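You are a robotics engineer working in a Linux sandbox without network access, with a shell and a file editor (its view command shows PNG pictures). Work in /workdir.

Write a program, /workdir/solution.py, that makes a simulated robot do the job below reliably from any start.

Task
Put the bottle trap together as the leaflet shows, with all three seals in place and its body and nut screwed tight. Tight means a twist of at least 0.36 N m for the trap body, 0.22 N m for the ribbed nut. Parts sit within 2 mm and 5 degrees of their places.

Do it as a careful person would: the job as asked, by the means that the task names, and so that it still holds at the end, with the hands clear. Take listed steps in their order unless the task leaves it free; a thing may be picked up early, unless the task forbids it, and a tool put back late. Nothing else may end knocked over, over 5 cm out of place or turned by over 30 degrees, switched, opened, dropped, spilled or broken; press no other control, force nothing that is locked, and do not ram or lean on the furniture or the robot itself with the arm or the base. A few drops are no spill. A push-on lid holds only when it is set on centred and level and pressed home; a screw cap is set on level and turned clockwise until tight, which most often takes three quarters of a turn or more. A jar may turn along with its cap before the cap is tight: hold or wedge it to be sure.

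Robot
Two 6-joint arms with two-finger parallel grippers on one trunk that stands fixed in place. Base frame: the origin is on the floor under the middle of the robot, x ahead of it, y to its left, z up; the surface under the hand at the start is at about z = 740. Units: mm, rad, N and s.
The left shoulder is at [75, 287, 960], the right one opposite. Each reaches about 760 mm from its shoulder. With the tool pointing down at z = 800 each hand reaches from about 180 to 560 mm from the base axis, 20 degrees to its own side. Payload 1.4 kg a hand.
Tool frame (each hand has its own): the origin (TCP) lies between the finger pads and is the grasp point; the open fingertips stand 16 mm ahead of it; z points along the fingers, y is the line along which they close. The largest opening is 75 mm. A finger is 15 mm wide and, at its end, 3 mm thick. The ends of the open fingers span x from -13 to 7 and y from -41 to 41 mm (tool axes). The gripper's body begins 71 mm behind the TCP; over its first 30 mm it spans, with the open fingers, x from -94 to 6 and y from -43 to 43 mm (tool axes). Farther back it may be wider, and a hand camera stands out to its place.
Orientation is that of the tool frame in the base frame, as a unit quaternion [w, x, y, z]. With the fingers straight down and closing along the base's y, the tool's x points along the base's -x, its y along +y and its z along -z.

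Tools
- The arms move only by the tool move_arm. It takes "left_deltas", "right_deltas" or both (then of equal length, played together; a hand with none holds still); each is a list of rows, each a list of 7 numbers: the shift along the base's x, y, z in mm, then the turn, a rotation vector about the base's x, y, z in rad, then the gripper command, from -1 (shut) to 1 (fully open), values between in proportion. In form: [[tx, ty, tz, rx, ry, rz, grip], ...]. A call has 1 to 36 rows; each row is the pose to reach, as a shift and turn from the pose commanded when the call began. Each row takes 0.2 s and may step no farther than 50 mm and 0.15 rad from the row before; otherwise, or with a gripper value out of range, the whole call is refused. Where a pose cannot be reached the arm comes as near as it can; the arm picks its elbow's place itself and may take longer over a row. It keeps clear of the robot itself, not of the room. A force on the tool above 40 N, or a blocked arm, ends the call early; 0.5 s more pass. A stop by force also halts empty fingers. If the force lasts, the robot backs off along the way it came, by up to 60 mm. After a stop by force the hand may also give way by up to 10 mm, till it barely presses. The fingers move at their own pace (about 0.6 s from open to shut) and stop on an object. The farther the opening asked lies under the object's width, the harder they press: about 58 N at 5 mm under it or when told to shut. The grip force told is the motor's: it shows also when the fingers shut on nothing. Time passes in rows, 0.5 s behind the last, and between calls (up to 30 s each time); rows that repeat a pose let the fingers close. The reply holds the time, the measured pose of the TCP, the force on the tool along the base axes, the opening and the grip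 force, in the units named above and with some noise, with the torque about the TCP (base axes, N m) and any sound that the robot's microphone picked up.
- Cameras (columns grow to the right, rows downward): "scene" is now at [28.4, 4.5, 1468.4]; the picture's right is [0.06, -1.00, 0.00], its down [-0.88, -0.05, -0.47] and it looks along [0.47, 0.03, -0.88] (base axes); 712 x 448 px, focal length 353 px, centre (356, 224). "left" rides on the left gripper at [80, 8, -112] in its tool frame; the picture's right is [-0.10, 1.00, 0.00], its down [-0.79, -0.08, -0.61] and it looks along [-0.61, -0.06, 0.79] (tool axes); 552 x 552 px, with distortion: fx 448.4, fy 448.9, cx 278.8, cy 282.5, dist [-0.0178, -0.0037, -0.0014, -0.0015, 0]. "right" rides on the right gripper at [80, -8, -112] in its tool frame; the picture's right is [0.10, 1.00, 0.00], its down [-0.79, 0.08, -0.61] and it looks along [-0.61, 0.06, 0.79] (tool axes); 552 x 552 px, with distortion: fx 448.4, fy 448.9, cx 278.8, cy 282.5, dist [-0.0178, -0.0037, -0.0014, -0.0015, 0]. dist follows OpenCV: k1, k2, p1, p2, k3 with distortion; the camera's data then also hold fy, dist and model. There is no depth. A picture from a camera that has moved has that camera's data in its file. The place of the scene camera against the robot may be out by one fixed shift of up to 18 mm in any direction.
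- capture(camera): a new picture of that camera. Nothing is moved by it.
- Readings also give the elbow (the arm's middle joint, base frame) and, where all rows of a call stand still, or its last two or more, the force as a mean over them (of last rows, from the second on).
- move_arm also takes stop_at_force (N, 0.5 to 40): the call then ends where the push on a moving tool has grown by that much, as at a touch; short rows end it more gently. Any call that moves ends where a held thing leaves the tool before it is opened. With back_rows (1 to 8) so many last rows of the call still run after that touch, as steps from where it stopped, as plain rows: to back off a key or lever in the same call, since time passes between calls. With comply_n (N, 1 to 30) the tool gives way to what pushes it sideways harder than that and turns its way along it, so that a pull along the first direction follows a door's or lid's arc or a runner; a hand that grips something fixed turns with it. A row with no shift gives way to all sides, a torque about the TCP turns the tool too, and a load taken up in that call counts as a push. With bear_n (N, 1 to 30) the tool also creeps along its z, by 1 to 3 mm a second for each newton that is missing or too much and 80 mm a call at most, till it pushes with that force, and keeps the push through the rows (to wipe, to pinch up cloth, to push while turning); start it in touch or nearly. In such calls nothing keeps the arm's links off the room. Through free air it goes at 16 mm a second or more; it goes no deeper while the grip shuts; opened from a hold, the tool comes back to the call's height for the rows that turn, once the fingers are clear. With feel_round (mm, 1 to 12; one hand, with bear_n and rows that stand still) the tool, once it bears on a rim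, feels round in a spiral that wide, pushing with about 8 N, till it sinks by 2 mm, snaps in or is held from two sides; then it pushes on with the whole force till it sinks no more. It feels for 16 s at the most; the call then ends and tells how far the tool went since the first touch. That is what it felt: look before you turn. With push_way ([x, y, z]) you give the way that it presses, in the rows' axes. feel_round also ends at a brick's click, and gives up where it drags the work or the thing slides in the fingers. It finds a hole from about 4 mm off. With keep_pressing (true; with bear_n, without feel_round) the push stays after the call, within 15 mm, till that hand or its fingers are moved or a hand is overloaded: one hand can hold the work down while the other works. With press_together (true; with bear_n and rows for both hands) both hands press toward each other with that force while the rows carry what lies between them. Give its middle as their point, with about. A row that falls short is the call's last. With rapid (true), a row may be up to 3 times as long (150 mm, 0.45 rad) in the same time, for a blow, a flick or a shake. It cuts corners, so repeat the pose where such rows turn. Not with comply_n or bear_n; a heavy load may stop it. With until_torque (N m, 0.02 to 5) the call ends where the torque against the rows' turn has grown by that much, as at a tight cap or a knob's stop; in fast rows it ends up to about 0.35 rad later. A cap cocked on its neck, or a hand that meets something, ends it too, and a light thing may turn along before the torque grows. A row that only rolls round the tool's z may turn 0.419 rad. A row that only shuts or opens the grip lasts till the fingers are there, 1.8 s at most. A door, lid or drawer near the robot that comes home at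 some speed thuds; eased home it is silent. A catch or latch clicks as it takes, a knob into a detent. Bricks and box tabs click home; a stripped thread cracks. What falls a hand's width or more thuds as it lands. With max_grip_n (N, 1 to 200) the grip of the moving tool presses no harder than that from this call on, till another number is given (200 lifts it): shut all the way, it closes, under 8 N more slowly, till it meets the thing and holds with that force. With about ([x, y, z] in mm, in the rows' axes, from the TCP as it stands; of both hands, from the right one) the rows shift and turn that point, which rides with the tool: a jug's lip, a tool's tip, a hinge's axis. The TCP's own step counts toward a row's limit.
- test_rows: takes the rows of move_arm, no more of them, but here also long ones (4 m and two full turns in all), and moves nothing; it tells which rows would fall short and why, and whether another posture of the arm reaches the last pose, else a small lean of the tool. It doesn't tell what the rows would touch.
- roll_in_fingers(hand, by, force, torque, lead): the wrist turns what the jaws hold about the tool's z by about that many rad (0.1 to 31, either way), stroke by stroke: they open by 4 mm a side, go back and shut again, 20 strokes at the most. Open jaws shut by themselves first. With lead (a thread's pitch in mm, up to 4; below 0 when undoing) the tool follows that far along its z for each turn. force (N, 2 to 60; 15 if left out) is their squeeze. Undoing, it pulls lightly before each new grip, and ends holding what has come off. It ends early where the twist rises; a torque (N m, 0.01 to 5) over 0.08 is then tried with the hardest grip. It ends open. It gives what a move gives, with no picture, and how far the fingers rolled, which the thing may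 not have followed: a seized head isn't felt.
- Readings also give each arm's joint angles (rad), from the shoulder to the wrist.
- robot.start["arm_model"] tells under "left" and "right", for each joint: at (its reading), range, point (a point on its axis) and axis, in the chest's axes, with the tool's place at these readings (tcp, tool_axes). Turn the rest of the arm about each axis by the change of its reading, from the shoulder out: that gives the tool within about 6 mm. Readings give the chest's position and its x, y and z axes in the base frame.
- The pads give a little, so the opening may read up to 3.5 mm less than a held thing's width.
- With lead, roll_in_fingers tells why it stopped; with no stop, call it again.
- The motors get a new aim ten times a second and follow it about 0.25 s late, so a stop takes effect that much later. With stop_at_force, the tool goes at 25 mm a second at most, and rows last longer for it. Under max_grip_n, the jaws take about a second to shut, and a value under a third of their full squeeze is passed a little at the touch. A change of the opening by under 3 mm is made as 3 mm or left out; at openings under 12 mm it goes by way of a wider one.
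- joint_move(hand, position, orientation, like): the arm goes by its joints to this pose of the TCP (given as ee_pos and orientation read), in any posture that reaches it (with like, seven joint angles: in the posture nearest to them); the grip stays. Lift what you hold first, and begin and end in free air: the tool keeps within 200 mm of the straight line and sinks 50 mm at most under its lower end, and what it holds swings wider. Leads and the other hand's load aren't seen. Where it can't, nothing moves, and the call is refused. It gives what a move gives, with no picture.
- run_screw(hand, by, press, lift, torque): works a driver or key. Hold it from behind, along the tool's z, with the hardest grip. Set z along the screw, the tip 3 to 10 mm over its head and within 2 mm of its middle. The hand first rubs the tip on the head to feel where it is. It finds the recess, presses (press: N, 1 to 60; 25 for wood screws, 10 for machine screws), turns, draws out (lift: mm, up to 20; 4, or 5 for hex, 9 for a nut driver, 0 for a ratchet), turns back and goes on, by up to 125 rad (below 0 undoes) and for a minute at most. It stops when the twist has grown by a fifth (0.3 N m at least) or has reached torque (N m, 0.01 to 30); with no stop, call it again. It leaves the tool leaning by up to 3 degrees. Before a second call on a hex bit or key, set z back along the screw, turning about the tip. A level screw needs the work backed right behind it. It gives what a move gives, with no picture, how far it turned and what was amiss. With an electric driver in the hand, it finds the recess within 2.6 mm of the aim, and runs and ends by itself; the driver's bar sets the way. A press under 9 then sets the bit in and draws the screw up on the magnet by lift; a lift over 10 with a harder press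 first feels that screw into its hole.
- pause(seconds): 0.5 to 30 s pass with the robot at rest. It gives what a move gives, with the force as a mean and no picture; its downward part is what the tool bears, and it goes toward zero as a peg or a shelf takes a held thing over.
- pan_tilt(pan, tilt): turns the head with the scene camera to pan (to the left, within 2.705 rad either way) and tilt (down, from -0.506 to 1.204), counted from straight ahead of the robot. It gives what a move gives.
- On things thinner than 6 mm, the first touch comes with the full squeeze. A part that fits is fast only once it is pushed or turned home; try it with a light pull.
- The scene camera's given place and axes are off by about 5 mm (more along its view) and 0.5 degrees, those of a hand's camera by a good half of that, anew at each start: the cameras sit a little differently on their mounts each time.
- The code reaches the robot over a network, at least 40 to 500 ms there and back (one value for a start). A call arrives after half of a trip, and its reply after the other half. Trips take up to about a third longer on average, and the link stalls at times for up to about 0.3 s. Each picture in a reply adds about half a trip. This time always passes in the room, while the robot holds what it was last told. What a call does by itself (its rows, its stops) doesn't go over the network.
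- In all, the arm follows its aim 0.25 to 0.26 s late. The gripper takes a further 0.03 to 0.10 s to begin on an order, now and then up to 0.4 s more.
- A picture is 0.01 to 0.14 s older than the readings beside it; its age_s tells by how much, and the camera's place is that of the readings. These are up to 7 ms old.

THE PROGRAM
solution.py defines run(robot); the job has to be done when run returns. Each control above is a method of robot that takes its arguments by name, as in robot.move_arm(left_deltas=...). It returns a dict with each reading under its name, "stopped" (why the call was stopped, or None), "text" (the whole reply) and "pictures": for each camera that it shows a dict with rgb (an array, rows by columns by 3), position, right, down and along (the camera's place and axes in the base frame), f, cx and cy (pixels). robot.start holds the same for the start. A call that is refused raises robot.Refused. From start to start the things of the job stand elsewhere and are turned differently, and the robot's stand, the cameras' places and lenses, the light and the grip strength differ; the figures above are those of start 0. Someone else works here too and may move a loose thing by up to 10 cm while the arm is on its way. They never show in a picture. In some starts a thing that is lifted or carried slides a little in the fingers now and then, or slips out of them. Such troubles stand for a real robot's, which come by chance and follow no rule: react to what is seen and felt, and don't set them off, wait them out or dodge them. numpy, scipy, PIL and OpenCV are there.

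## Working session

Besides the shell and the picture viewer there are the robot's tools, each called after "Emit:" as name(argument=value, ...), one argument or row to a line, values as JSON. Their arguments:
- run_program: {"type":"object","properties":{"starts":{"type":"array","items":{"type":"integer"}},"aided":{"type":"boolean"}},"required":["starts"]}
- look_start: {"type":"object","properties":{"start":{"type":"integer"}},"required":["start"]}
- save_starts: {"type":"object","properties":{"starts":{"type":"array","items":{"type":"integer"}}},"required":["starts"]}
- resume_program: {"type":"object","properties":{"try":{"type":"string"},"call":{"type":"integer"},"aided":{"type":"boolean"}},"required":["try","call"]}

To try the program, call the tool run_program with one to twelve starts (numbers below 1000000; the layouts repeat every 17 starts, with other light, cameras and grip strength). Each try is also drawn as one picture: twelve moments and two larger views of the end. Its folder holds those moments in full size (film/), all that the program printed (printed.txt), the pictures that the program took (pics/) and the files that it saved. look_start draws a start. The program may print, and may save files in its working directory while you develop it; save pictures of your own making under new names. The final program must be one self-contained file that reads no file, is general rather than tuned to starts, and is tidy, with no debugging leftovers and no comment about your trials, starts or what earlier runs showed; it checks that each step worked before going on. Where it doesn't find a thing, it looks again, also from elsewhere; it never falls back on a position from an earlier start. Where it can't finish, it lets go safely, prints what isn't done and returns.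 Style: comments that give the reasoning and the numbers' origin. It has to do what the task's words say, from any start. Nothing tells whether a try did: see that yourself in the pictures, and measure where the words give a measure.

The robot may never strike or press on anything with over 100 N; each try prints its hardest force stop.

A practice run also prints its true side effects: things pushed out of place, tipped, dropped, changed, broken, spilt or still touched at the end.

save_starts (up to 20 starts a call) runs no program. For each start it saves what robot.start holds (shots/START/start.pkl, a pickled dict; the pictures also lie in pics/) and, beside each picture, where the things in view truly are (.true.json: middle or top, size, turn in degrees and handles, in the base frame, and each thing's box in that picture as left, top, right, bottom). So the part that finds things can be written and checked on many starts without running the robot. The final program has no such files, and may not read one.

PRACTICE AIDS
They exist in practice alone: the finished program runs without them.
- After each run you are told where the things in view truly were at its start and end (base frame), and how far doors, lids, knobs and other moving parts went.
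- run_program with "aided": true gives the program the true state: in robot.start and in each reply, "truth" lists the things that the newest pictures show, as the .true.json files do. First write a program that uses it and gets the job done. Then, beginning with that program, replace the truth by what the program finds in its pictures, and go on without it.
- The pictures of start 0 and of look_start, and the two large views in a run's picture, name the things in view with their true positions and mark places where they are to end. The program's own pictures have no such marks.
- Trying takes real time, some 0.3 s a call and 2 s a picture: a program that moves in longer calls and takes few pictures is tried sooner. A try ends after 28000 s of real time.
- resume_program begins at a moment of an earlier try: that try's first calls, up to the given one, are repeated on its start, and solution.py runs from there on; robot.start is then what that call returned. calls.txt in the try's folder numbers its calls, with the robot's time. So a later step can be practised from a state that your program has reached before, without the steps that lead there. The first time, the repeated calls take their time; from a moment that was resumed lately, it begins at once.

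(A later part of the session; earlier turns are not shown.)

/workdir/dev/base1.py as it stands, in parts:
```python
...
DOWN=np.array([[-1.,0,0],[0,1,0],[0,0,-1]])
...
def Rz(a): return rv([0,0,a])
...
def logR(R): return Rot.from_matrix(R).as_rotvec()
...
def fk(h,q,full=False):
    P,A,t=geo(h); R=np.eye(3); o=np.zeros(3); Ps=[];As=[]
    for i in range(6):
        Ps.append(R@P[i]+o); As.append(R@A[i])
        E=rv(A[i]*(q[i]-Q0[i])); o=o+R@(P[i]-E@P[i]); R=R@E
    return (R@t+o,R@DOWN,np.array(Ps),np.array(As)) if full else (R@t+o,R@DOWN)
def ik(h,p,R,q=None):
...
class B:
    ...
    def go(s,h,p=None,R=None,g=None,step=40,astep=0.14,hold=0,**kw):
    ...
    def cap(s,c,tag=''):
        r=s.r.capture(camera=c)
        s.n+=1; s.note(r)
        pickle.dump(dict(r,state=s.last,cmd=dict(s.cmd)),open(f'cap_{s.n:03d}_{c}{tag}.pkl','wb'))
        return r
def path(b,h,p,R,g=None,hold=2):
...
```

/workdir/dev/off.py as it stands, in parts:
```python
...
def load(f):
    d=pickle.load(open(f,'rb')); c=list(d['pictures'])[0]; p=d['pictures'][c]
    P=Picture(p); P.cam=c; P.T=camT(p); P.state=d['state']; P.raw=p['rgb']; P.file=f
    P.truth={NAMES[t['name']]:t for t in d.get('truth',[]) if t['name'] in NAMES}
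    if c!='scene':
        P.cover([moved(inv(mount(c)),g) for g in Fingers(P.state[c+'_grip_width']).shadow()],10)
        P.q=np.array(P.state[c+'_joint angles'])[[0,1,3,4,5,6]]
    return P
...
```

View /workdir/start0/pics/000_scene.png

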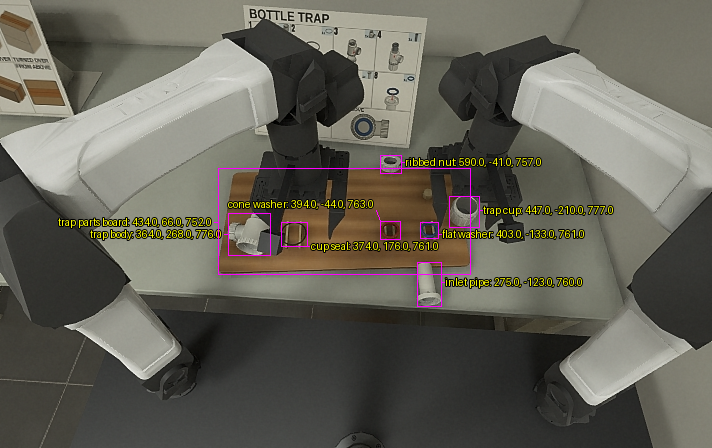

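```bash
cd /workdir; ls pics start0/pics runs/006_start12 | head -120; cat dev/t4.py; cat runs/006_start12/printed.txt | tail -40
```

```text
pics:
a.png
all0.png
all1.png
all2.png
b.png
c.png
f_left.png
f_right.png
leaf_a.png
leaf_b.png
leaf_c.png

runs/006_start12:
calls.txt
cap_001_left_trapbody.pkl
cap_002_left_trapbody.pkl
cap_003_left_trapbody.pkl
cap_004_left_trapbody.pkl
cap_005_left_cupseal.pkl
cap_006_left_cupseal.pkl
cap_007_left_cupseal.pkl
cap_008_left_cupseal.pkl
cap_009_left_trapcup.pkl
cap_010_left_trapcup.pkl
cap_011_left_trapcup.pkl
cap_012_left_trapcup.pkl
cap_013_left_diptube.pkl
cap_014_left_diptube.pkl
cap_015_left_diptube.pkl
cap_016_left_diptube.pkl
cap_017_right_conewasher.pkl
cap_018_right_conewasher.pkl
cap_019_right_conewasher.pkl
cap_020_right_conewasher.pkl
cap_021_right_flatwasher.pkl
cap_022_right_flatwasher.pkl
cap_023_right_flatwasher.pkl
cap_024_right_flatwasher.pkl
cap_025_right_ribbednut.pkl
cap_026_right_ribbednut.pkl
cap_027_right_ribbednut.pkl
cap_028_right_ribbednut.pkl
cap_029_right_inletpipe.pkl
cap_030_right_inletpipe.pkl
cap_031_right_inletpipe.pkl
cap_032_right_inletpipe.pkl
cap_033_right_other.pkl
cap_034_right_other.pkl
cap_035_right_other.pkl
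cap_036_right_other.pkl
cap_037_right_other.pkl
cap_038_right_other.pkl
cap_039_right_other.pkl
film
film.png
pics
printed.txt
solution.py

start0/pics:
000_left.json
000_left.png
000_right.json
000_right.png
000_scene.json
000_scene.png
exec(open('/workdir/dev/off.py').read())
import os
from scipy.optimize import least_squares
KIT=Group([(BOARD,np.eye(4)),(PARTS['seal'],pose([-115,-50,10.75])),(PARTS['cone'],pose([105,-50,13])),(PARTS['washer'],pose([195,-50,11]))])
if not os.path.exists('dev/kd.pkl'):
  res=pickle.load(open('dev/kitfits.pkl','rb'))
  data={}
  for f,(T,q,n,W) in res.items():
    P=load(f); T0=inv(P.T)@W; A=adj(inv(T0)); C=A@np.diag(np.r_[[12]*3,[3*DEG]*3]**2)@A.T
    F=Fit(P,KIT,T,T0,C)
    data.setdefault((f.split('/')[1],P.cam),[]).append((P.q,P.T,F.pose,F.info,W,F.count,f,F.surprise,F.pull))
  pickle.dump(data,open('dev/kd.pkl','wb'))
data=pickle.load(open('dev/kd.pkl','rb'))
out={}
S=np.array([1,1,1,DEG,DEG,DEG])
for mode in ('base','base+grav'):
 for (run,h),D in data.items():
    K=KIN[h]
    def grav(q):
        T,Pj,Aj=K.forward(q); m=[(Pj[2],1.5),(Pj[3],1.0),(Pj[5]+T[:3,2]*30,1.0)]
        tau=np.zeros(6)
        for j in range(6):
            for k,(c,w) in enumerate(m):
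                if j<=(1,2,5)[k]: tau[j]+=np.cross(c-Pj[j],-Z*w*9.81)@Aj[j]/1000
        return tau
    G={d[6]:grav(d[0]) for d in D}
    def cam(x,q,Tr,f):
        dq=x[:6]*DEG+(G[f]*x[18:24]*DEG if 'grav' in mode else 0)
        Bp=pose(K.points[1])
        return Bp@nudge(x[12:18]*S)@inv(Bp)@Tr@inv(mount(h))@inv(K.forward(q)[0])@K.forward(q+dq)[0]@mount(h)@nudge(x[6:12]*S)
    def r(x):
        o=[x[:6]/3,x[6:9]/3,x[9:12]/.5,x[12:15]/10,x[15:18]/2,x[18:24]/1]
        for q,Tr,T,H,W,n,f,su,pull in D:
            if n<150 or su>10.5: continue
            d=gap(T,inv(cam(x,q,Tr,f))@W)
            e,V=np.linalg.eigh(H); o.append(np.sqrt(np.maximum(e,0))*(V.T@d)/10)
        return np.concatenate(o)
    s=least_squares(r,np.zeros(24),loss='soft_l1'); x=s.x
    print(mode,run,h,'cost %.1f'%s.cost,'\n  off',x[:6],'mount',x[6:12],'\n  base',x[12:18],'grav',x[18:])
    E=[]
    for q,Tr,T,H,W,n,f,su,pull in D:
        out[f]=cam(x,q,Tr,f)
        if n>280: E.append(gap(out[f]@inv(mount(h)),W@inv(T)@inv(mount(h)))/S)
    print('  rms',np.sqrt(np.mean(np.square(E),0)))
pickle.dump(out,open('dev/caminit.pkl','wb'))
121/143 right [ 413.1 -196.2  875.1] err [1.1 0.1 3. ] [ 0.2 -0.4 -0.1] F [-0.2, -0.2, 0.0] [0.01, 0.01, 0.05] w 75.0 0.0 None 
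122/145 right [ 413.1 -196.2  905.1] err [-1.4  0.7 -3.6] [ 0.2  0.3 -0.1] F [-1.7, -0.7, -1.5] [0.03, -0.05, 0.04] w 75.0 0.0 None 
126/148 right [ 444.3 -240.9  902.9] err [-0.1  1.2  1. ] [-0.1 -0.3 -0.3] F [4.1, 1.1, 1.1] [-0.05, 0.08, -0.06] w 75.0 0.1 None 
127/149 right [ 444.3 -240.9  872.9] err [0.4 1.2 2.6] [-0.2 -0.1  0.1] F [0.8, 0.0, 1.6] [0.01, 0.05, 0.03] w 75.0 0.1 None 
128/151 right [ 444.3 -240.9  902.9] err [-1.5  0.7 -4. ] [-0.3  0.7  0.1] F [-1.3, -0.7, -2.1] [0.0, -0.09, -0.01] w 75.0 0.0 None 
130/152 right [ 335.2 -138.4  913.3] err [-0.1  0.5 -0.1] [-0.1  0.4  0. ] F [0.3, -0.6, -0.4] [0.06, 0.0, 0.06] w 75.0 0.0 None 
131/153 right [ 335.2 -138.4  883.3] err [0.5 1.5 3.6] [ 0.5 -0.3  0.2] F [0.1, -0.2, 1.0] [0.02, 0.02, 0.02] w 75.0 0.0 None 
132/154 right [ 335.2 -138.4  913.3] err [-0.7  0.8 -2.6] [0.  0.4 0. ] F [1.9, 0.3, -2.1] [0.05, -0.05, 0.03] w 75.0 0.1 None 
133/156 right [ 342.7 -137.9  914.4] err [-0.3 -0.5  0.2] [-0.2 -0.5  0.2] F [-6.7, -2.9, -2.2] [0.02, -0.09, 0.07] w 75.0 0.2 None 
135/157 right [ 342.7 -137.9  884.4] err [0.6 0.9 2.5] [-0.3 -0.5  0.2] F [1.3, 0.4, 0.6] [-0.04, 0.02, 0.02] w 75.0 0.1 None 
135/158 right [ 342.7 -137.9  914.4] err [-1.   0.4 -2.9] [-0.5  0.1  0.3] F [-0.8, -1.1, -1.9] [0.03, -0.1, 0.03] w 75.0 0.0 None 
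138/160 right [ 370.7 -139.   911.7] err [-0.1  0.2  0.6] [-0.3 -0.4  0.4] F [-2.5, 0.0, -0.4] [-0.03, -0.06, 0.02] w 75.0 0.1 None 
140/161 right [ 370.7 -139.   881.7] err [0.3 0.3 1.8] [-0.3 -0.2  0.5] F [0.0, 0.2, 1.3] [-0.04, 0.0, 0.02] w 75.0 0.0 None 
140/162 right [ 370.7 -139.   911.7] err [-0.9  0.7 -2.7] [-0.4  0.3  0.4] F [4.3, 0.0, 0.0] [-0.06, -0.06, 0.08] w 75.0 0.1 None 
142/163 right [339.2 -91.6 905.6] err [-0.4  0.2 -0.7] [0.2 0.3 0.3] F [0.5, -0.3, -2.4] [0.04, 0.0, 0.06] w 75.0 0.0 None 
143/165 right [339.2 -91.6 875.6] err [-0.5  0.6  3.4] [ 0.3  0.  -0.1] F [-0.4, 0.2, 0.4] [0.02, 0.02, 0.03] w 75.0 0.1 None 
144/166 right [339.2 -91.6 905.6] err [-2.2 -0.2 -2. ] [ 0.   0.6 -0.2] F [-0.5, -1.4, -1.8] [0.06, -0.05, -0.02] w 75.0 0.1 None 
148/168 right [ 366.5 -287.8  921.8] err [-0.6  1.  -1.3] [-0.4  0.5 -0. ] F [-1.3, -0.6, -0.3] [-0.02, -0.03, -0.01] w 75.0 0.0 None 
149/169 right [ 366.5 -287.8  891.8] err [ 0.1 -0.1  2.9] [-0.4 -0.2 -0.2] F [0.2, 0.9, 1.5] [-0.04, 0.0, -0.03] w 75.0 0.0 None 
150/171 right [ 366.5 -287.8  921.8] err [-1.2 -0.2 -3.2] [-0.4  0.6 -0.1] F [-1.7, 0.0, -2.5] [-0.04, -0.08, -0.03] w 75.0 0.0 None 
153/173 right [ 382.3 -281.7  941.8] err [0.  1.1 0.5] [-0.  -0.3  0.1] F [-5.1, 1.3, -1.4] [-0.04, -0.08, 0.04] w 75.0 0.0 None 
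154/174 right [ 382.3 -281.7  911.8] err [-0.2  0.9  2.2] [-0.  -0.3  0.1] F [0.2, -0.2, 0.7] [0.02, 0.03, 0.01] w 75.0 0.1 None 
155/176 right [ 382.3 -281.7  941.8] err [-1.   1.2 -2.8] [0.1 0.5 0.1] F [-0.5, 0.5, -2.5] [-0.01, -0.09, 0.03] w 75.0 0.0 None 
159/179 right [ 344.9 -302.3  911.7] err [-0.1 -1.4  0. ] [-0.4  0.4 -0.4] F [2.7, -1.1, 1.1] [0.02, 0.03, -0.03] w 75.0 0.0 None 
160/181 right [ 344.9 -302.3  881.7] err [-0.5 -0.8  2. ] [-0.4 -0.1 -0.3] F [0.0, -0.8, 0.4] [-0.02, 0.03, -0.01] w 75.0 0.1 None 
161/183 right [ 344.9 -302.3  911.7] err [-2.  -1.1 -1.9] [-0.4  0.4 -0.4] F [2.1, -0.1, -2.6] [-0.02, -0.01, -0.04] w 75.0 0.0 None 
163/186 right [ 370.4 -254.2  916.9] err [-0.5 -0.3  0.2] [ 0.  -0.4 -0.1] F [-6.4, -2.2, -1.8] [0.05, -0.05, 0.07] w 75.0 0.0 None 
164/187 right [ 370.4 -254.2  886.9] err [-0.5 -0.2  2.1] [ 0.1 -0.2 -0.2] F [0.1, 0.1, 0.9] [0.01, 0.03, -0.01] w 75.0 0.1 None 
165/189 right [ 370.4 -254.2  916.9] err [-0.7 -0.1 -2.9] [-0.   0.4 -0.1] F [-0.6, -0.8, -2.1] [0.05, -0.1, 0.02] w 75.0 0.1 None 
167/191 right [ 280. -400.  980.] err [ 1.9 -0.7 -0.7] [-0.5  0.   0.1] F [1.9, -0.5, 0.1] [-0.06, -0.02, 0.01] w 75.0 0.0 None 
170/194 left [400. 130. 930.] err [-1.4 -1.5  1.1] [-0.3  0.1 -0.3] F [-7.0, 3.7, -1.8] [-0.08, -0.02, -0.03] w 75.0 0.1 None 
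174/197 right [ 422.2 -114.4 1044.6] err [-0.8 -1.5  0.6] [-0.2  0.4 -0.2] F [-2.2, 0.9, -0.6] [0.0, 0.02, 0.01] w 75.0 0.1 None 
175/198 left [400. 130. 930.] err [-1.  -1.2  1.2] [-0.3  0.  -0.3] F [-1.0, 0.6, 0.0] [-0.08, -0.01, -0.03] w 75.0 0.0 None 
177/202 left [400. 130. 930.] err [-1.5 -1.2 -1.3] [-0.   0.5 -0.4] F [-5.6, 1.9, -3.0] [-0.03, -0.01, -0.02] w 75.0 0.0 None 
179/206 left [400. 130. 930.] err [0.4 0.5 1.1] [ 0.1 -0.3  0.3] F [0.1, 0.6, -0.2] [0.04, 0.01, 0.0] w 75.0 0.0 None 
181/208 left [400. 130. 930.] err [ 1.   0.1 -2.1] [0.3 0.5 0.2] F [2.0, -0.7, 0.3] [-0.04, 0.02, 0.0] w 75.0 0.1 None 
183/211 left [400. 130. 930.] err [ 0.5  0.5 -2.4] [0.2 0.4 0.3] F [1.3, -0.6, -0.7] [0.01, 0.02, 0.0] w 75.0 0.0 None 
185/214 left [400. 130. 930.] err [ 0.2  0.7 -1.6] [0.3 0.4 0.4] F [0.9, -1.0, 0.0] [0.01, 0.02, -0.03] w 75.0 0.0 None 
187/217 left [400. 130. 930.] err [-0.2 -1.2  0.5] [-0.1 -0.2 -0.2] F [-0.5, 0.2, -0.5] [0.01, 0.02, -0.02] w 0.0 39.0 None 
217.8508517742157
```

View /workdir/pics/leaf_a.png

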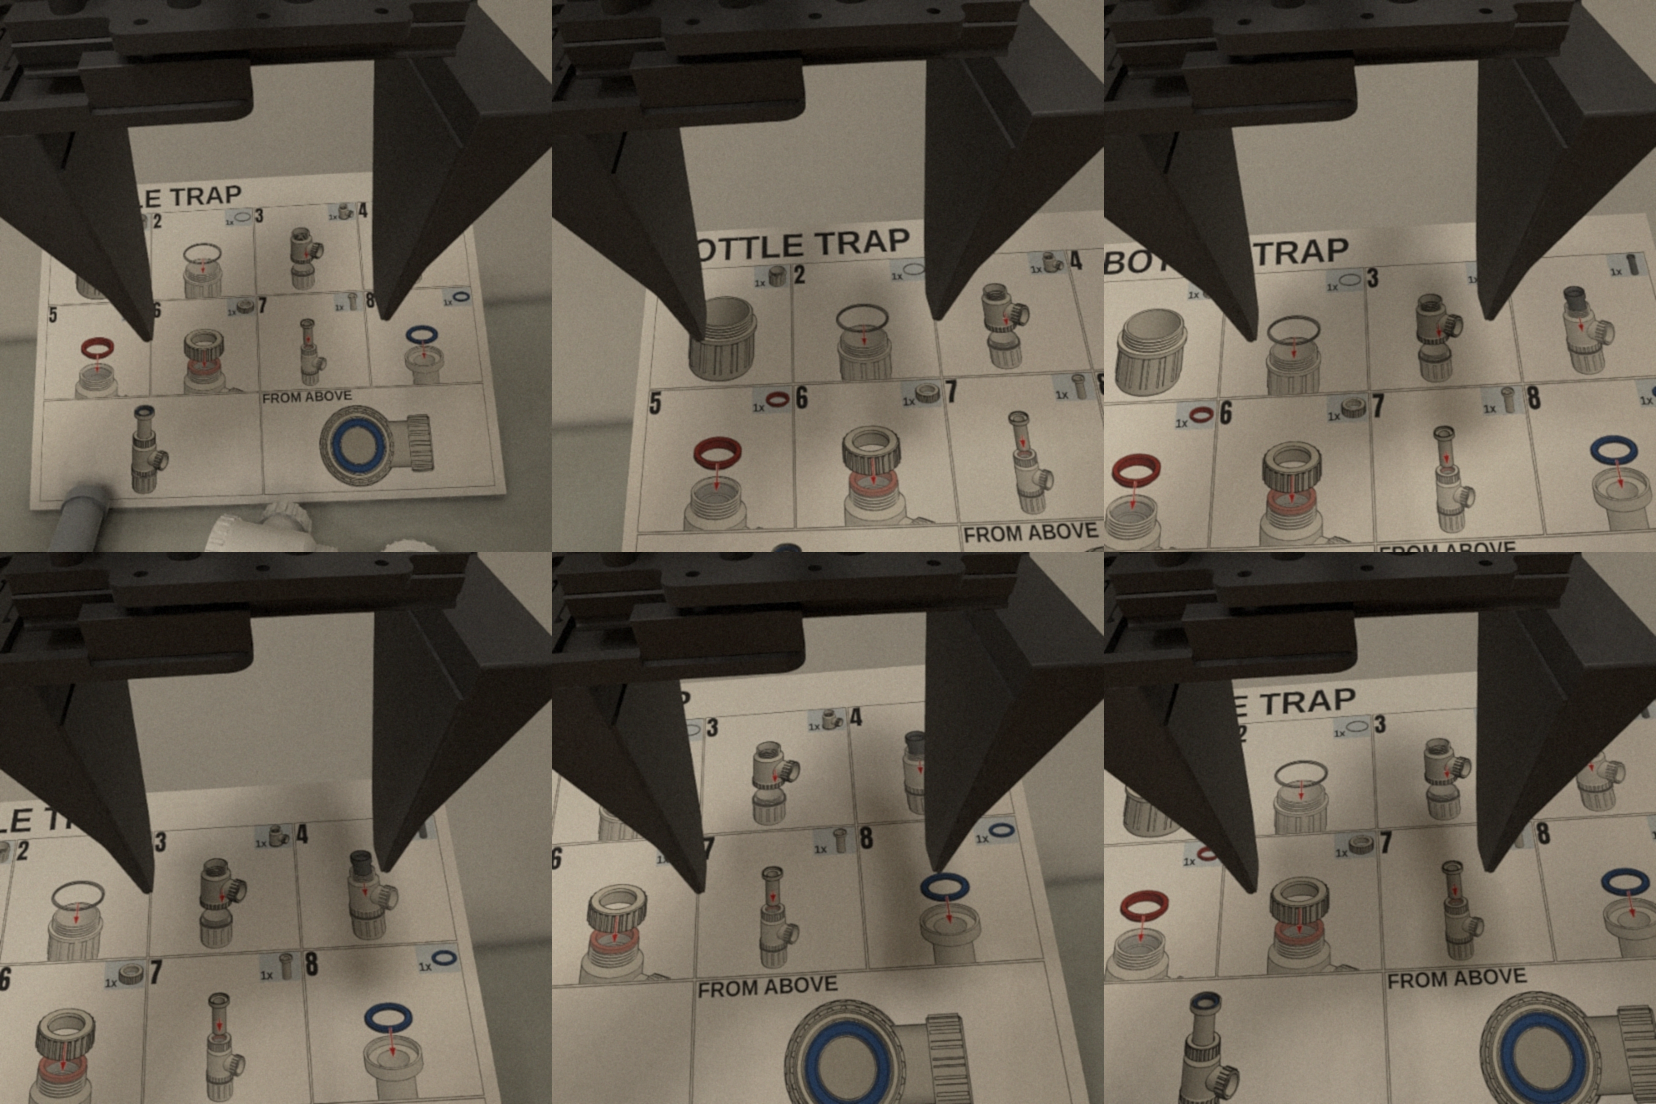

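View /workdir/pics/a.png

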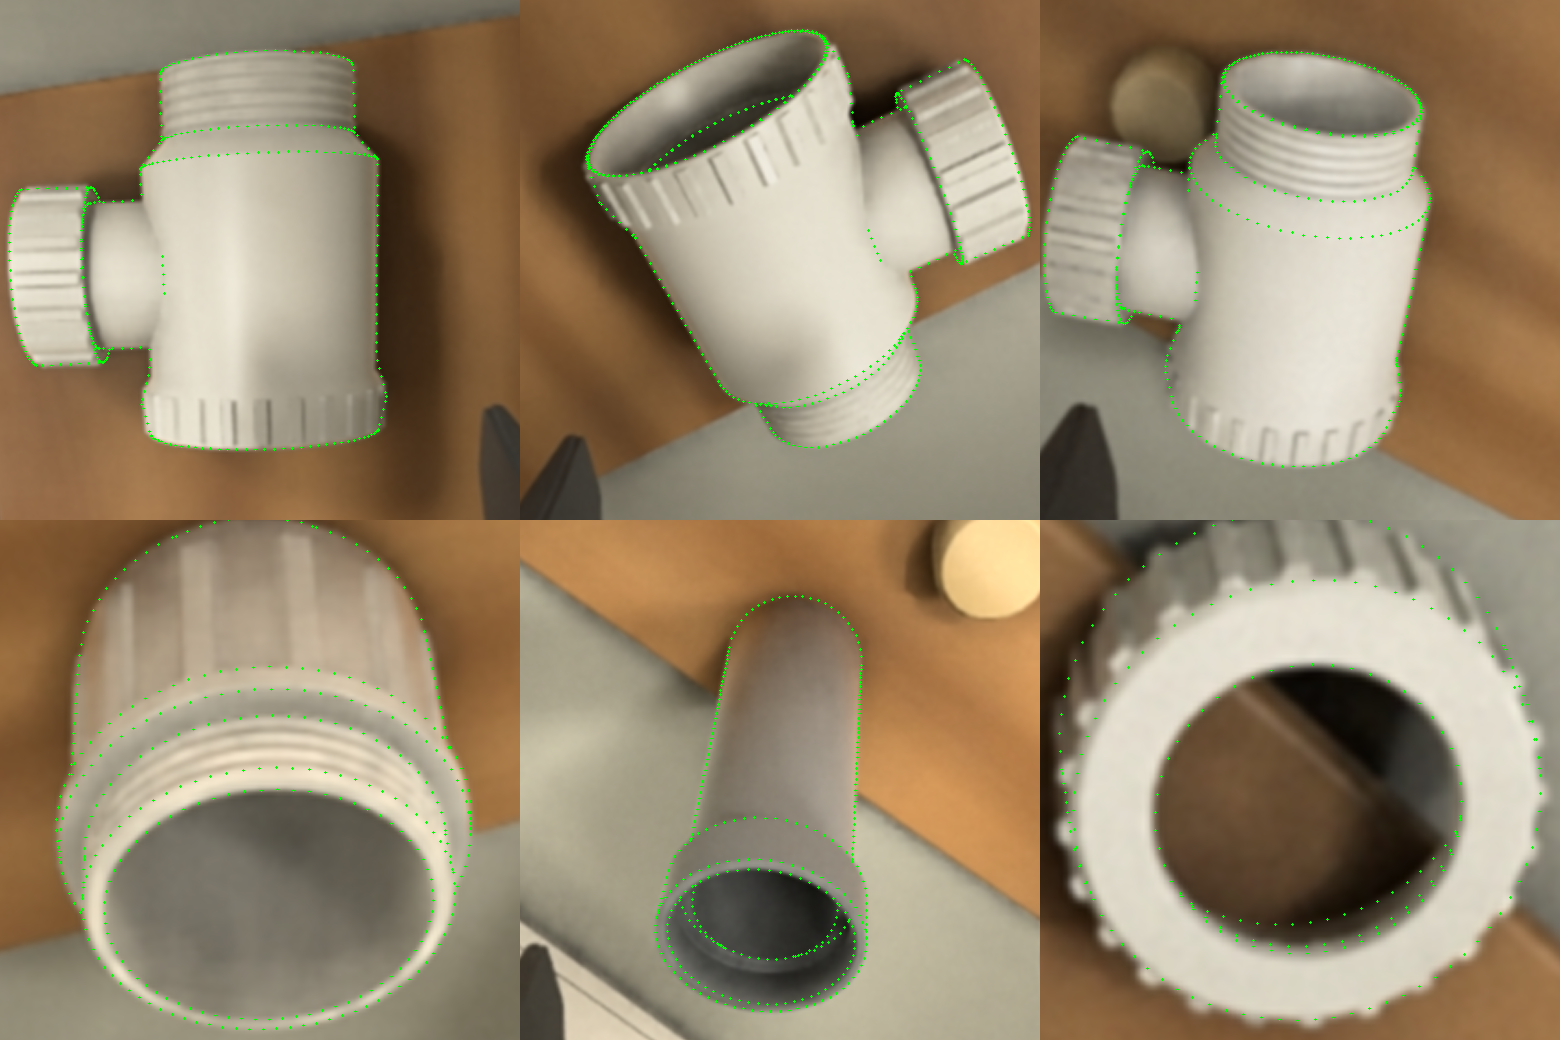

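```bash
cd /workdir; cat dev/base1.py > solution.py; cat >> solution.py <<'EOF'
def run(robot):
    b=B(robot); log=[]
    rng=np.random.default_rng(1)
    path(b,'right',np.array([280,-400,980.]),DOWN)
    h='left'
    c=np.array(b.truth['trap parts board']['centre'],float)
    def goq(q,hold=2,tag=''):
        p,R=fk(h,q); p0,R0=b.cmd[h]
        n=int(max(1,np.ceil(np.linalg.norm(p-p0)/20),np.ceil(np.linalg.norm(logR(R@R0.T))/0.06)))
        rows=[list(map(float,np.r_[(p-p0)*k/n,logR(R@R0.T)*k/n,b.g[h]])) for k in range(1,n+1)]
        b.last=robot.move_arm(left_deltas=rows+rows[-1:]*hold); b.cmd[h]=(p,R)
        assert not b.last['stopped'] and len(log)<150
        log.append((q.copy(),{k:v for k,v in b.last.items() if k not in('pictures','truth')},hold,tag))
    p=np.array([c[0]-130,c[1]+60,930.])
    path(b,h,p,DOWN)
    q0=ik(h,p,DOWN,b.q(h))
    for j in range(6):
        for s in (1,-1):
            goq(q0+np.eye(6)[j]*s*0.08,0,'out'); goq(q0,2,'back'); b.cap(h,f'_j{j}{s}')
    q=q0.copy()
    for k in range(50):
        q=q0+0.7*(q-q0)+rng.standard_normal(6)*np.radians([0.15,0.4,1.5][k%3])
        goq(q,[0,2][k%2],'rand')
    pickle.dump(log,open('log.pkl','wb'))
    # touch the board with shut fingers
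    yaw=np.radians(b.truth['trap parts board']['yaw'])
    spot=c+Rz(yaw)@[-20,-60,0]; spot[2]=810
    path(b,h,spot,DOWN,g=-0.5)
    b.go(h,spot-[0,0,70],step=5,stop_at_force=8); print(b.last['text'])
    def rel(rows,**kw):
        b.last=robot.move_arm(left_deltas=[list(map(float,r))+[-0.5] for r in rows],**kw)
        L=b.last; print(round(L['time_s'],1),rows[-1],kw,L['left_ee_pos'],L['left_ft_force'],L.get('left_mean force'),L['left_moment'],L['stopped'],[l for l in L['text'].split('\n') if not l.startswith(('left','right','chest','head','time_s'))])
    rel([[0]*6]*3)
    for k in range(6): rel([[0,0,-3,0,0,0]]*3)
    for k in range(8): rel([[0,0,3,0,0,0]]*3)
    rel([[0,0,15,0,0,0]]*3)
    rel([[0]*6]*10,bear_n=15); print(b.last['text'])
    rel([[0]*6]*3)
    rel([[0]*6]*10,bear_n=28)
    rel([[0]*6]*3)
    rel([[0,0,30,0,0,0]]*3)
    print(robot.test_rows(left_deltas=[[0,0,30,0,0,0,1],[900,0,30,0,0,0,1]]))
EOF
python -c "import ast;ast.parse(open('solution.py').read())"; python - <<'EOF'
import json
for t in json.load(open('/workdir/shots/1/pics/000_scene.true.json')) if True else []: print(t)
EOF
```

```text
time_s
things
```

Emit:
run_program(
  starts=[1],
  aided=true,
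)

```text
start 1: the program ran to its end; ended at 156 s after 112 calls; force stops 0; side effects: trap board is still touched; picture: runs/007_start1/film.png
truly, at the start (base frame, mm): trap cup middle [474.0, -28.0, 777.0], turned -57.0 degrees; cup seal middle [283.0, 85.0, 761.0], turned -84.0 degrees; dip tube middle [234.0, -38.0, 798.0], turned 170.0 degrees; cone washer middle [307.0, -134.0, 763.0], turned -84.0 degrees; inlet pipe middle [436.0, -248.0, 791.0], turned -157.0 degrees; flat washer middle [317.0, -224.0, 761.0], turned -84.0 degrees; trap body middle [404.0, 124.0, 779.0], turned -63.0 degrees; ribbed nut middle [264.0, -293.0, 759.0], turned 14.0 degrees; trap parts board middle [345.0, -24.0, 752.0], turned -84.0 degrees; trap leaflet middle [673.0, -15.0, 873.0], turned -83.0 degrees
truly, at the end (base frame, mm): trap cup middle [474.0, -28.0, 777.0], turned -57.0 degrees; cup seal middle [283.0, 84.0, 761.0], turned -84.0 degrees; dip tube middle [234.0, -38.0, 798.0], turned 170.0 degrees; cone washer middle [307.0, -134.0, 763.0], turned -84.0 degrees; inlet pipe middle [436.0, -249.0, 791.0], turned -157.0 degrees; flat washer middle [317.0, -224.0, 761.0], turned -84.0 degrees; trap body middle [404.0, 124.0, 779.0], turned -63.0 degrees; ribbed nut middle [264.0, -293.0, 759.0], turned 14.0 degrees; trap parts board middle [345.0, -24.0, 752.0], turned -84.0 degrees; trap leaflet middle [673.0, -15.0, 873.0], turned -83.0 degrees
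]
left joints allow a turn about the tool's z of: [2.967, -1.047]
chest position: [-0.3, -0.1, 960.0]
chest axes: [[1.0, 0.0, 0.0001], [0.0, 1.0, 0.0], [-0.0001, 0.0, 1.0]]
head pan, tilt: [-0.264, 1.108]
150.0 [0, 0, 0, 0, 0, 0] {} [283.4, -12.8, 768.4] [-1.1, 0.7, 11.6] [-1.39, 2.22, 11.96] [-0.02, 0.02, 0.02] None []
152.9 [0, 0, 0, 0, 0, 0] {'bear_n': 28} [283.0, -13.8, 766.2] [-2.9, 5.5, 25.9] [-2.33, 5.32, 22.92] [-0.05, -0.24, 0.01] None []
154.4 [0, 0, 0, 0, 0, 0] {} [283.0, -13.8, 766.2] [-2.8, 5.8, 26.0] [-2.18, 5.54, 25.75] [-0.07, -0.21, 0.0] None []
155.9 [0, 0, 30, 0, 0, 0] {} [283.4, -13.3, 768.4] [1.8, -0.1, 12.4] [2.31, 0.13, 12.11] [-0.03, 0.04, -0.02] None []
{'stopped': None, 'text': "left hand would fall short: row 2 (row 2: the arm can't take that pose from this posture; short by 734.0 mm and 0.0 rad; no clear posture reaches the last pose from here)", 'left hand would fall short': "row 2 (row 2: the arm can't take that pose from this posture; short by 734.0 mm and 0.0 rad; no clear posture reaches the last pose from here)", 'truth': [{'name': 'trap cup', 'centre': [474.0, -28.0, 777.0], 'size': [60.0, 60.0, 54.0], 'yaw': -57.0, 'tilt': 0, 'foot_top_z': [750.0, 804.0]}, {'name': 'cup seal', 'centre': [283.0, 84.0, 761.0], 'size': [60.0, 60.0, 4.0], 'yaw': -84.0, 'tilt': 0, 'foot_top_z': [759.0, 762.0]}, {'name': 'dip tube', 'centre': [234.0, -38.0, 798.0], 'size': [38.0, 38.0, 97.0], 'yaw': 170.0, 'tilt': 0, 'foot_top_z': [750.0, 847.0]}, {'name': 'cone washer', 'centre': [307.0, -134.0, 763.0], 'size': [44.0, 44.0, 8.0], 'yaw': -84.0, 'tilt': 0, 'foot_top_z': [759.0, 767.0]}, {'name': 'inlet pipe', 'centre': [436.0, -249.0, 791.0], 'size': [48.0, 48.0, 83.0], 'yaw': -157.0, 'tilt': 0, 'foot_top_z': [750.0, 833.0]}, {'name': 'flat washer', 'centre':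 [317.0, -224.0, 761.0], 'size': [41.0, 41.0, 4.0], 'yaw': -84.0, 'tilt': 0, 'foot_top_z': [759.0, 764.0]}, {'name': 'trap body', 'centre': [404.0, 124.0, 779.0], 'size': [87.0, 60.0, 82.0], 'yaw': -63.0, 'tilt': 93, 'foot_top_z': [746.0, 812.0]}, {'name': 'ribbed nut', 'centre': [264.0, -293.0, 759.0], 'size': [54.0, 54.0, 19.0], 'yaw': 14.0, 'tilt': 0, 'foot_top_z': [750.0, 769.0]}, {'name': 'trap parts board', 'centre': [345.0, -24.0, 752.0], 'size': [560.0, 270.0, 24.0], 'yaw': -84.0, 'tilt': 0, 'foot_top_z': [740.0, 764.0]}, {'name': 'trap leaflet', 'centre': [673.0, -15.0, 873.0], 'size': [420.0, 193.0, 265.0], 'yaw': -83.0, 'tilt': 0, 'foot_top_z': [740.0, 1005.0]}], 'pictures': {}}
```

```bash
cd /workdir; cut -c1-330 runs/007_start1/printed.txt | head -90
```

```text
2/4 right [ 280. -400.  980.] err [-0.5 -1.5  1. ] [-0.5  0.5 -0.1] F [1.2, -0.9, 2.1] [-0.07, 0.04, -0.04] w 75.0 0.2 None 
4/7 left [215.  36. 930.] err [ 0.5 -0.3  2.4] [-0.2  0.  -0.2] F [-0.5, 0.3, 1.4] [0.03, 0.01, -0.07] w 75.0 0.1 None 
118/128 left [283.2 -10.4 810. ] err [-1.4  1.   1.1] [ 0.2 -0.1 -0.2] F [-1.7, 0.9, 0.4] [0.02, -0.07, 0.01] w 19.0 0.2 None 
121/133 left [283.2 -10.4 740. ] err [-0.1 -1.  30.3] [ 0.  -0.1 -0.1] F [-2.0, 2.0, 2.0] [0.01, -0.03, 0.02] w 19.0 0.1 stopped in row 12 (left hand): the force on the tool changed by as much as was asked; the commanded pose now lies on the row's line, as far along as the tool got {'stop_at_force': 8}
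    ["stopped in row 12 (left hand): the force on the tool changed by as much as was asked; the commanded pose now lies on the row's line, as far along as the tool got"]
time_s: 121.4
left_ee_pos: [283.1, -11.4, 770.3]
left_orientation: [0.001, 0.001, 1.0, 0.0]
left_ft_force: [-2.0, 2.0, 2.0]
left_moment: [0.01, -0.03, 0.02]
left_grip_width: 19.0
left_finger_force: 0.1
left_joint angles: [0.862, 0.757, 0.0, 1.649, 0.737, 1.573, 0.86]
left_elbow: [190.8, 147.1, 1152.0]
right_ee_pos: [279.0, -400.9, 980.5]
right_orientation: [-0.003, 0.0, 1.0, -0.003]
right_ft_force: [-0.3, -0.2, -0.4]
right_moment: [-0.02, -0.02, -0.03]
right_grip_width: 75.0
right_finger_force: 0.1
right_joint angles: [-0.361, 0.04, 0.0, 1.784, 1.323, 1.578, -0.361]
right_elbow: [89.1, -310.9, 1224.0]
left joints allow a turn about the tool's z of: [2.967, -1.222]
chest position: [-0.2, -0.1, 960.0]
chest axes: [[1.0, 0.0, 0.0], [0.0, 1.0, 0.0], [0.0, 0.0, 1.0]]
head pan, tilt: [-0.264, 1.108]
stopped in row 12 (left hand): the force on the tool changed by as much as was asked; the commanded pose now lies on the row's line, as far along as the tool got
122.9 [0, 0, 0, 0, 0, 0] {} [283.0, -11.5, 770.4] [1.0, -1.8, 0.9] [0.83, -1.18, 0.94] [0.01, -0.01, 0.02] None []
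124.4 [0, 0, -3, 0, 0, 0] {} [283.1, -11.6, 770.1] [-0.3, -0.6, 2.0] [0.16, -0.39, 2.91] [0.06, -0.01, 0.01] None []
126.0 [0, 0, -3, 0, 0, 0] {} [283.0, -11.8, 769.9] [-0.3, -0.2, 4.1] [0.15, -0.18, 4.38] [0.03, -0.01, 0.0] None []
127.5 [0, 0, -3, 0, 0, 0] {} [283.3, -11.8, 769.6] [0.0, 0.1, 4.6] [0.07, -0.55, 5.13] [0.01, -0.02, 0.0] None []
129.0 [0, 0, -3, 0, 0, 0] {} [283.3, -11.8, 769.4] [0.2, 0.4, 6.1] [0.08, 0.18, 6.25] [0.06, -0.04, 0.03] None []
130.5 [0, 0, -3, 0, 0, 0] {} [283.3, -11.8, 769.2] [-0.3, 0.9, 6.7] [-0.89, 1.33, 6.84] [0.0, -0.01, 0.01] None []
132.0 [0, 0, -3, 0, 0, 0] {} [283.0, -11.8, 769.2] [-0.1, 0.0, 8.1] [-1.05, 1.49, 8.16] [0.0, 0.03, 0.03] None []
133.5 [0, 0, 3, 0, 0, 0] {} [282.8, -12.0, 769.3] [0.0, 0.3, 7.5] [-0.01, 0.41, 6.15] [0.05, 0.02, 0.04] None []
135.0 [0, 0, 3, 0, 0, 0] {} [282.8, -12.0, 769.6] [-0.7, 0.7, 5.1] [-0.9, 1.07, 4.54] [0.03, 0.0, 0.01] None []
136.5 [0, 0, 3, 0, 0, 0] {} [283.0, -11.7, 769.7] [0.3, -0.3, 4.2] [-0.07, 0.18, 3.34] [0.05, 0.02, 0.04] None []
138.0 [0, 0, 3, 0, 0, 0] {} [283.1, -11.7, 769.8] [-0.1, 0.6, 3.2] [-0.13, 0.47, 2.55] [0.03, -0.01, -0.02] None []
139.5 [0, 0, 3, 0, 0, 0] {} [283.0, -11.7, 770.1] [1.0, -0.3, 0.9] [0.98, -0.96, 0.96] [0.01, 0.03, 0.01] None []
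141.1 [0, 0, 3, 0, 0, 0] {} [282.8, -11.8, 770.4] [0.4, -0.2, 0.0] [0.76, -0.74, -0.12] [0.04, 0.07, -0.02] None []
142.5 [0, 0, 3, 0, 0, 0] {} [282.7, -11.5, 770.7] [0.8, -1.0, -0.8] [0.5, -0.54, -1.31] [-0.03, -0.02, -0.01] None []
144.1 [0, 0, 3, 0, 0, 0] {} [282.0, -10.9, 771.9] [0.8, -0.8, -1.2] [1.59, -1.99, -1.55] [-0.02, -0.01, 0.0] None []
145.6 [0, 0, 15, 0, 0, 0] {} [281.7, -9.6, 787.0] [0.2, -0.3, -0.8] [-0.68, 0.88, -1.49] [-0.03, -0.02, -0.01] None []
148.4 [0, 0, 0, 0, 0, 0] {'bear_n': 15} [283.4, -12.7, 768.3] [-1.9, 3.0, 12.1] [-0.66, 1.02, 7.23] [-0.03, 0.03, 0.0] None []
time_s: 148.4
left_ee_pos: [283.4, -12.7, 768.3]
left_orientation: [0.0, 0.003, 1.0, -0.005]
left_ft_force: [-1.9, 3.0, 12.1]
left_mean force: [-0.66, 1.02, 7.23]
left_moment: [-0.03, 0.03, 0.0]
left_grip_width: 18.7
left_finger_force: 0.0
left_joint angles: [0.86, 0.759, 0.0, 1.653, 0.721, 1.564, 0.855]
left_elbow: [192.1, 147.0, 1151.0]
right_ee_pos: [279.0, -400.9, 980.6]
right_orientation: [-0.003, 0.0, 1.0, -0.003]
right_ft_force: [-0.6, -1.3, -0.5]
right_mean force: [0.09, 0.07, -0.11]
right_moment: [-0.02, -0.01, -0.02]
right_grip_width: 75.0
right_finger_force: 0.1
right_joint angles: [-0.363, 0.04, 0.0, 1.784, 1.323, 1.578, -0.361]
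right_elbow: [89.0, -311.0, 1224.0]
left joints allow a turn about the tool's z of: [2.967, -1.047]
chest position: [-0.3, -0.1, 960.0]
chest axes: [[1.0, 0.0, 0.0001], [0.0, 1.0, 0.0], [-0.0001, 0.0, 1.0]]
head pan, tilt: [-0.264, 1.108]
150.0 [0, 0, 0, 0, 0, 0] {} [283.4, -12.8, 768.4] [-1.1, 0.7, 11.6] [-1.39, 2.22, 11.96] [-0.02, 0.02, 0.02] None []
152.9 [0, 0, 0, 0, 0, 0] {'bear_n': 28} [283.0, -13.8, 766.2] [-2.9, 5.5, 25.9] [-2.33, 5.32, 22.92] [-0.05, -0.24, 0.01] None []
154.4 [0, 0, 0, 0, 0, 0] {} [283.0, -13.8, 766.2] [-2.8, 5.8, 26.0] [-2.18, 5.54, 25.75] [-0.07, -0.21, 0.0] None []
155.9 [0, 0, 30, 0, 0, 0] {} [283.4, -13.3, 768.4] [1.8, -0.1, 12.4] [2.31, 0.13, 12.11] [-0.03, 0.04, -0.02] None []
{'stopped': None, 'text': "left hand would fall short: row 2 (row 2: the arm can't take that pose from this posture; short by 734.0 mm and 0.0 rad; no clear posture reaches the last pose from here)", 'left hand would fall short': "row 2 (row 2: the arm can't take that pose from this posture; short by 734.0 mm and 0.0 rad; no cle
```

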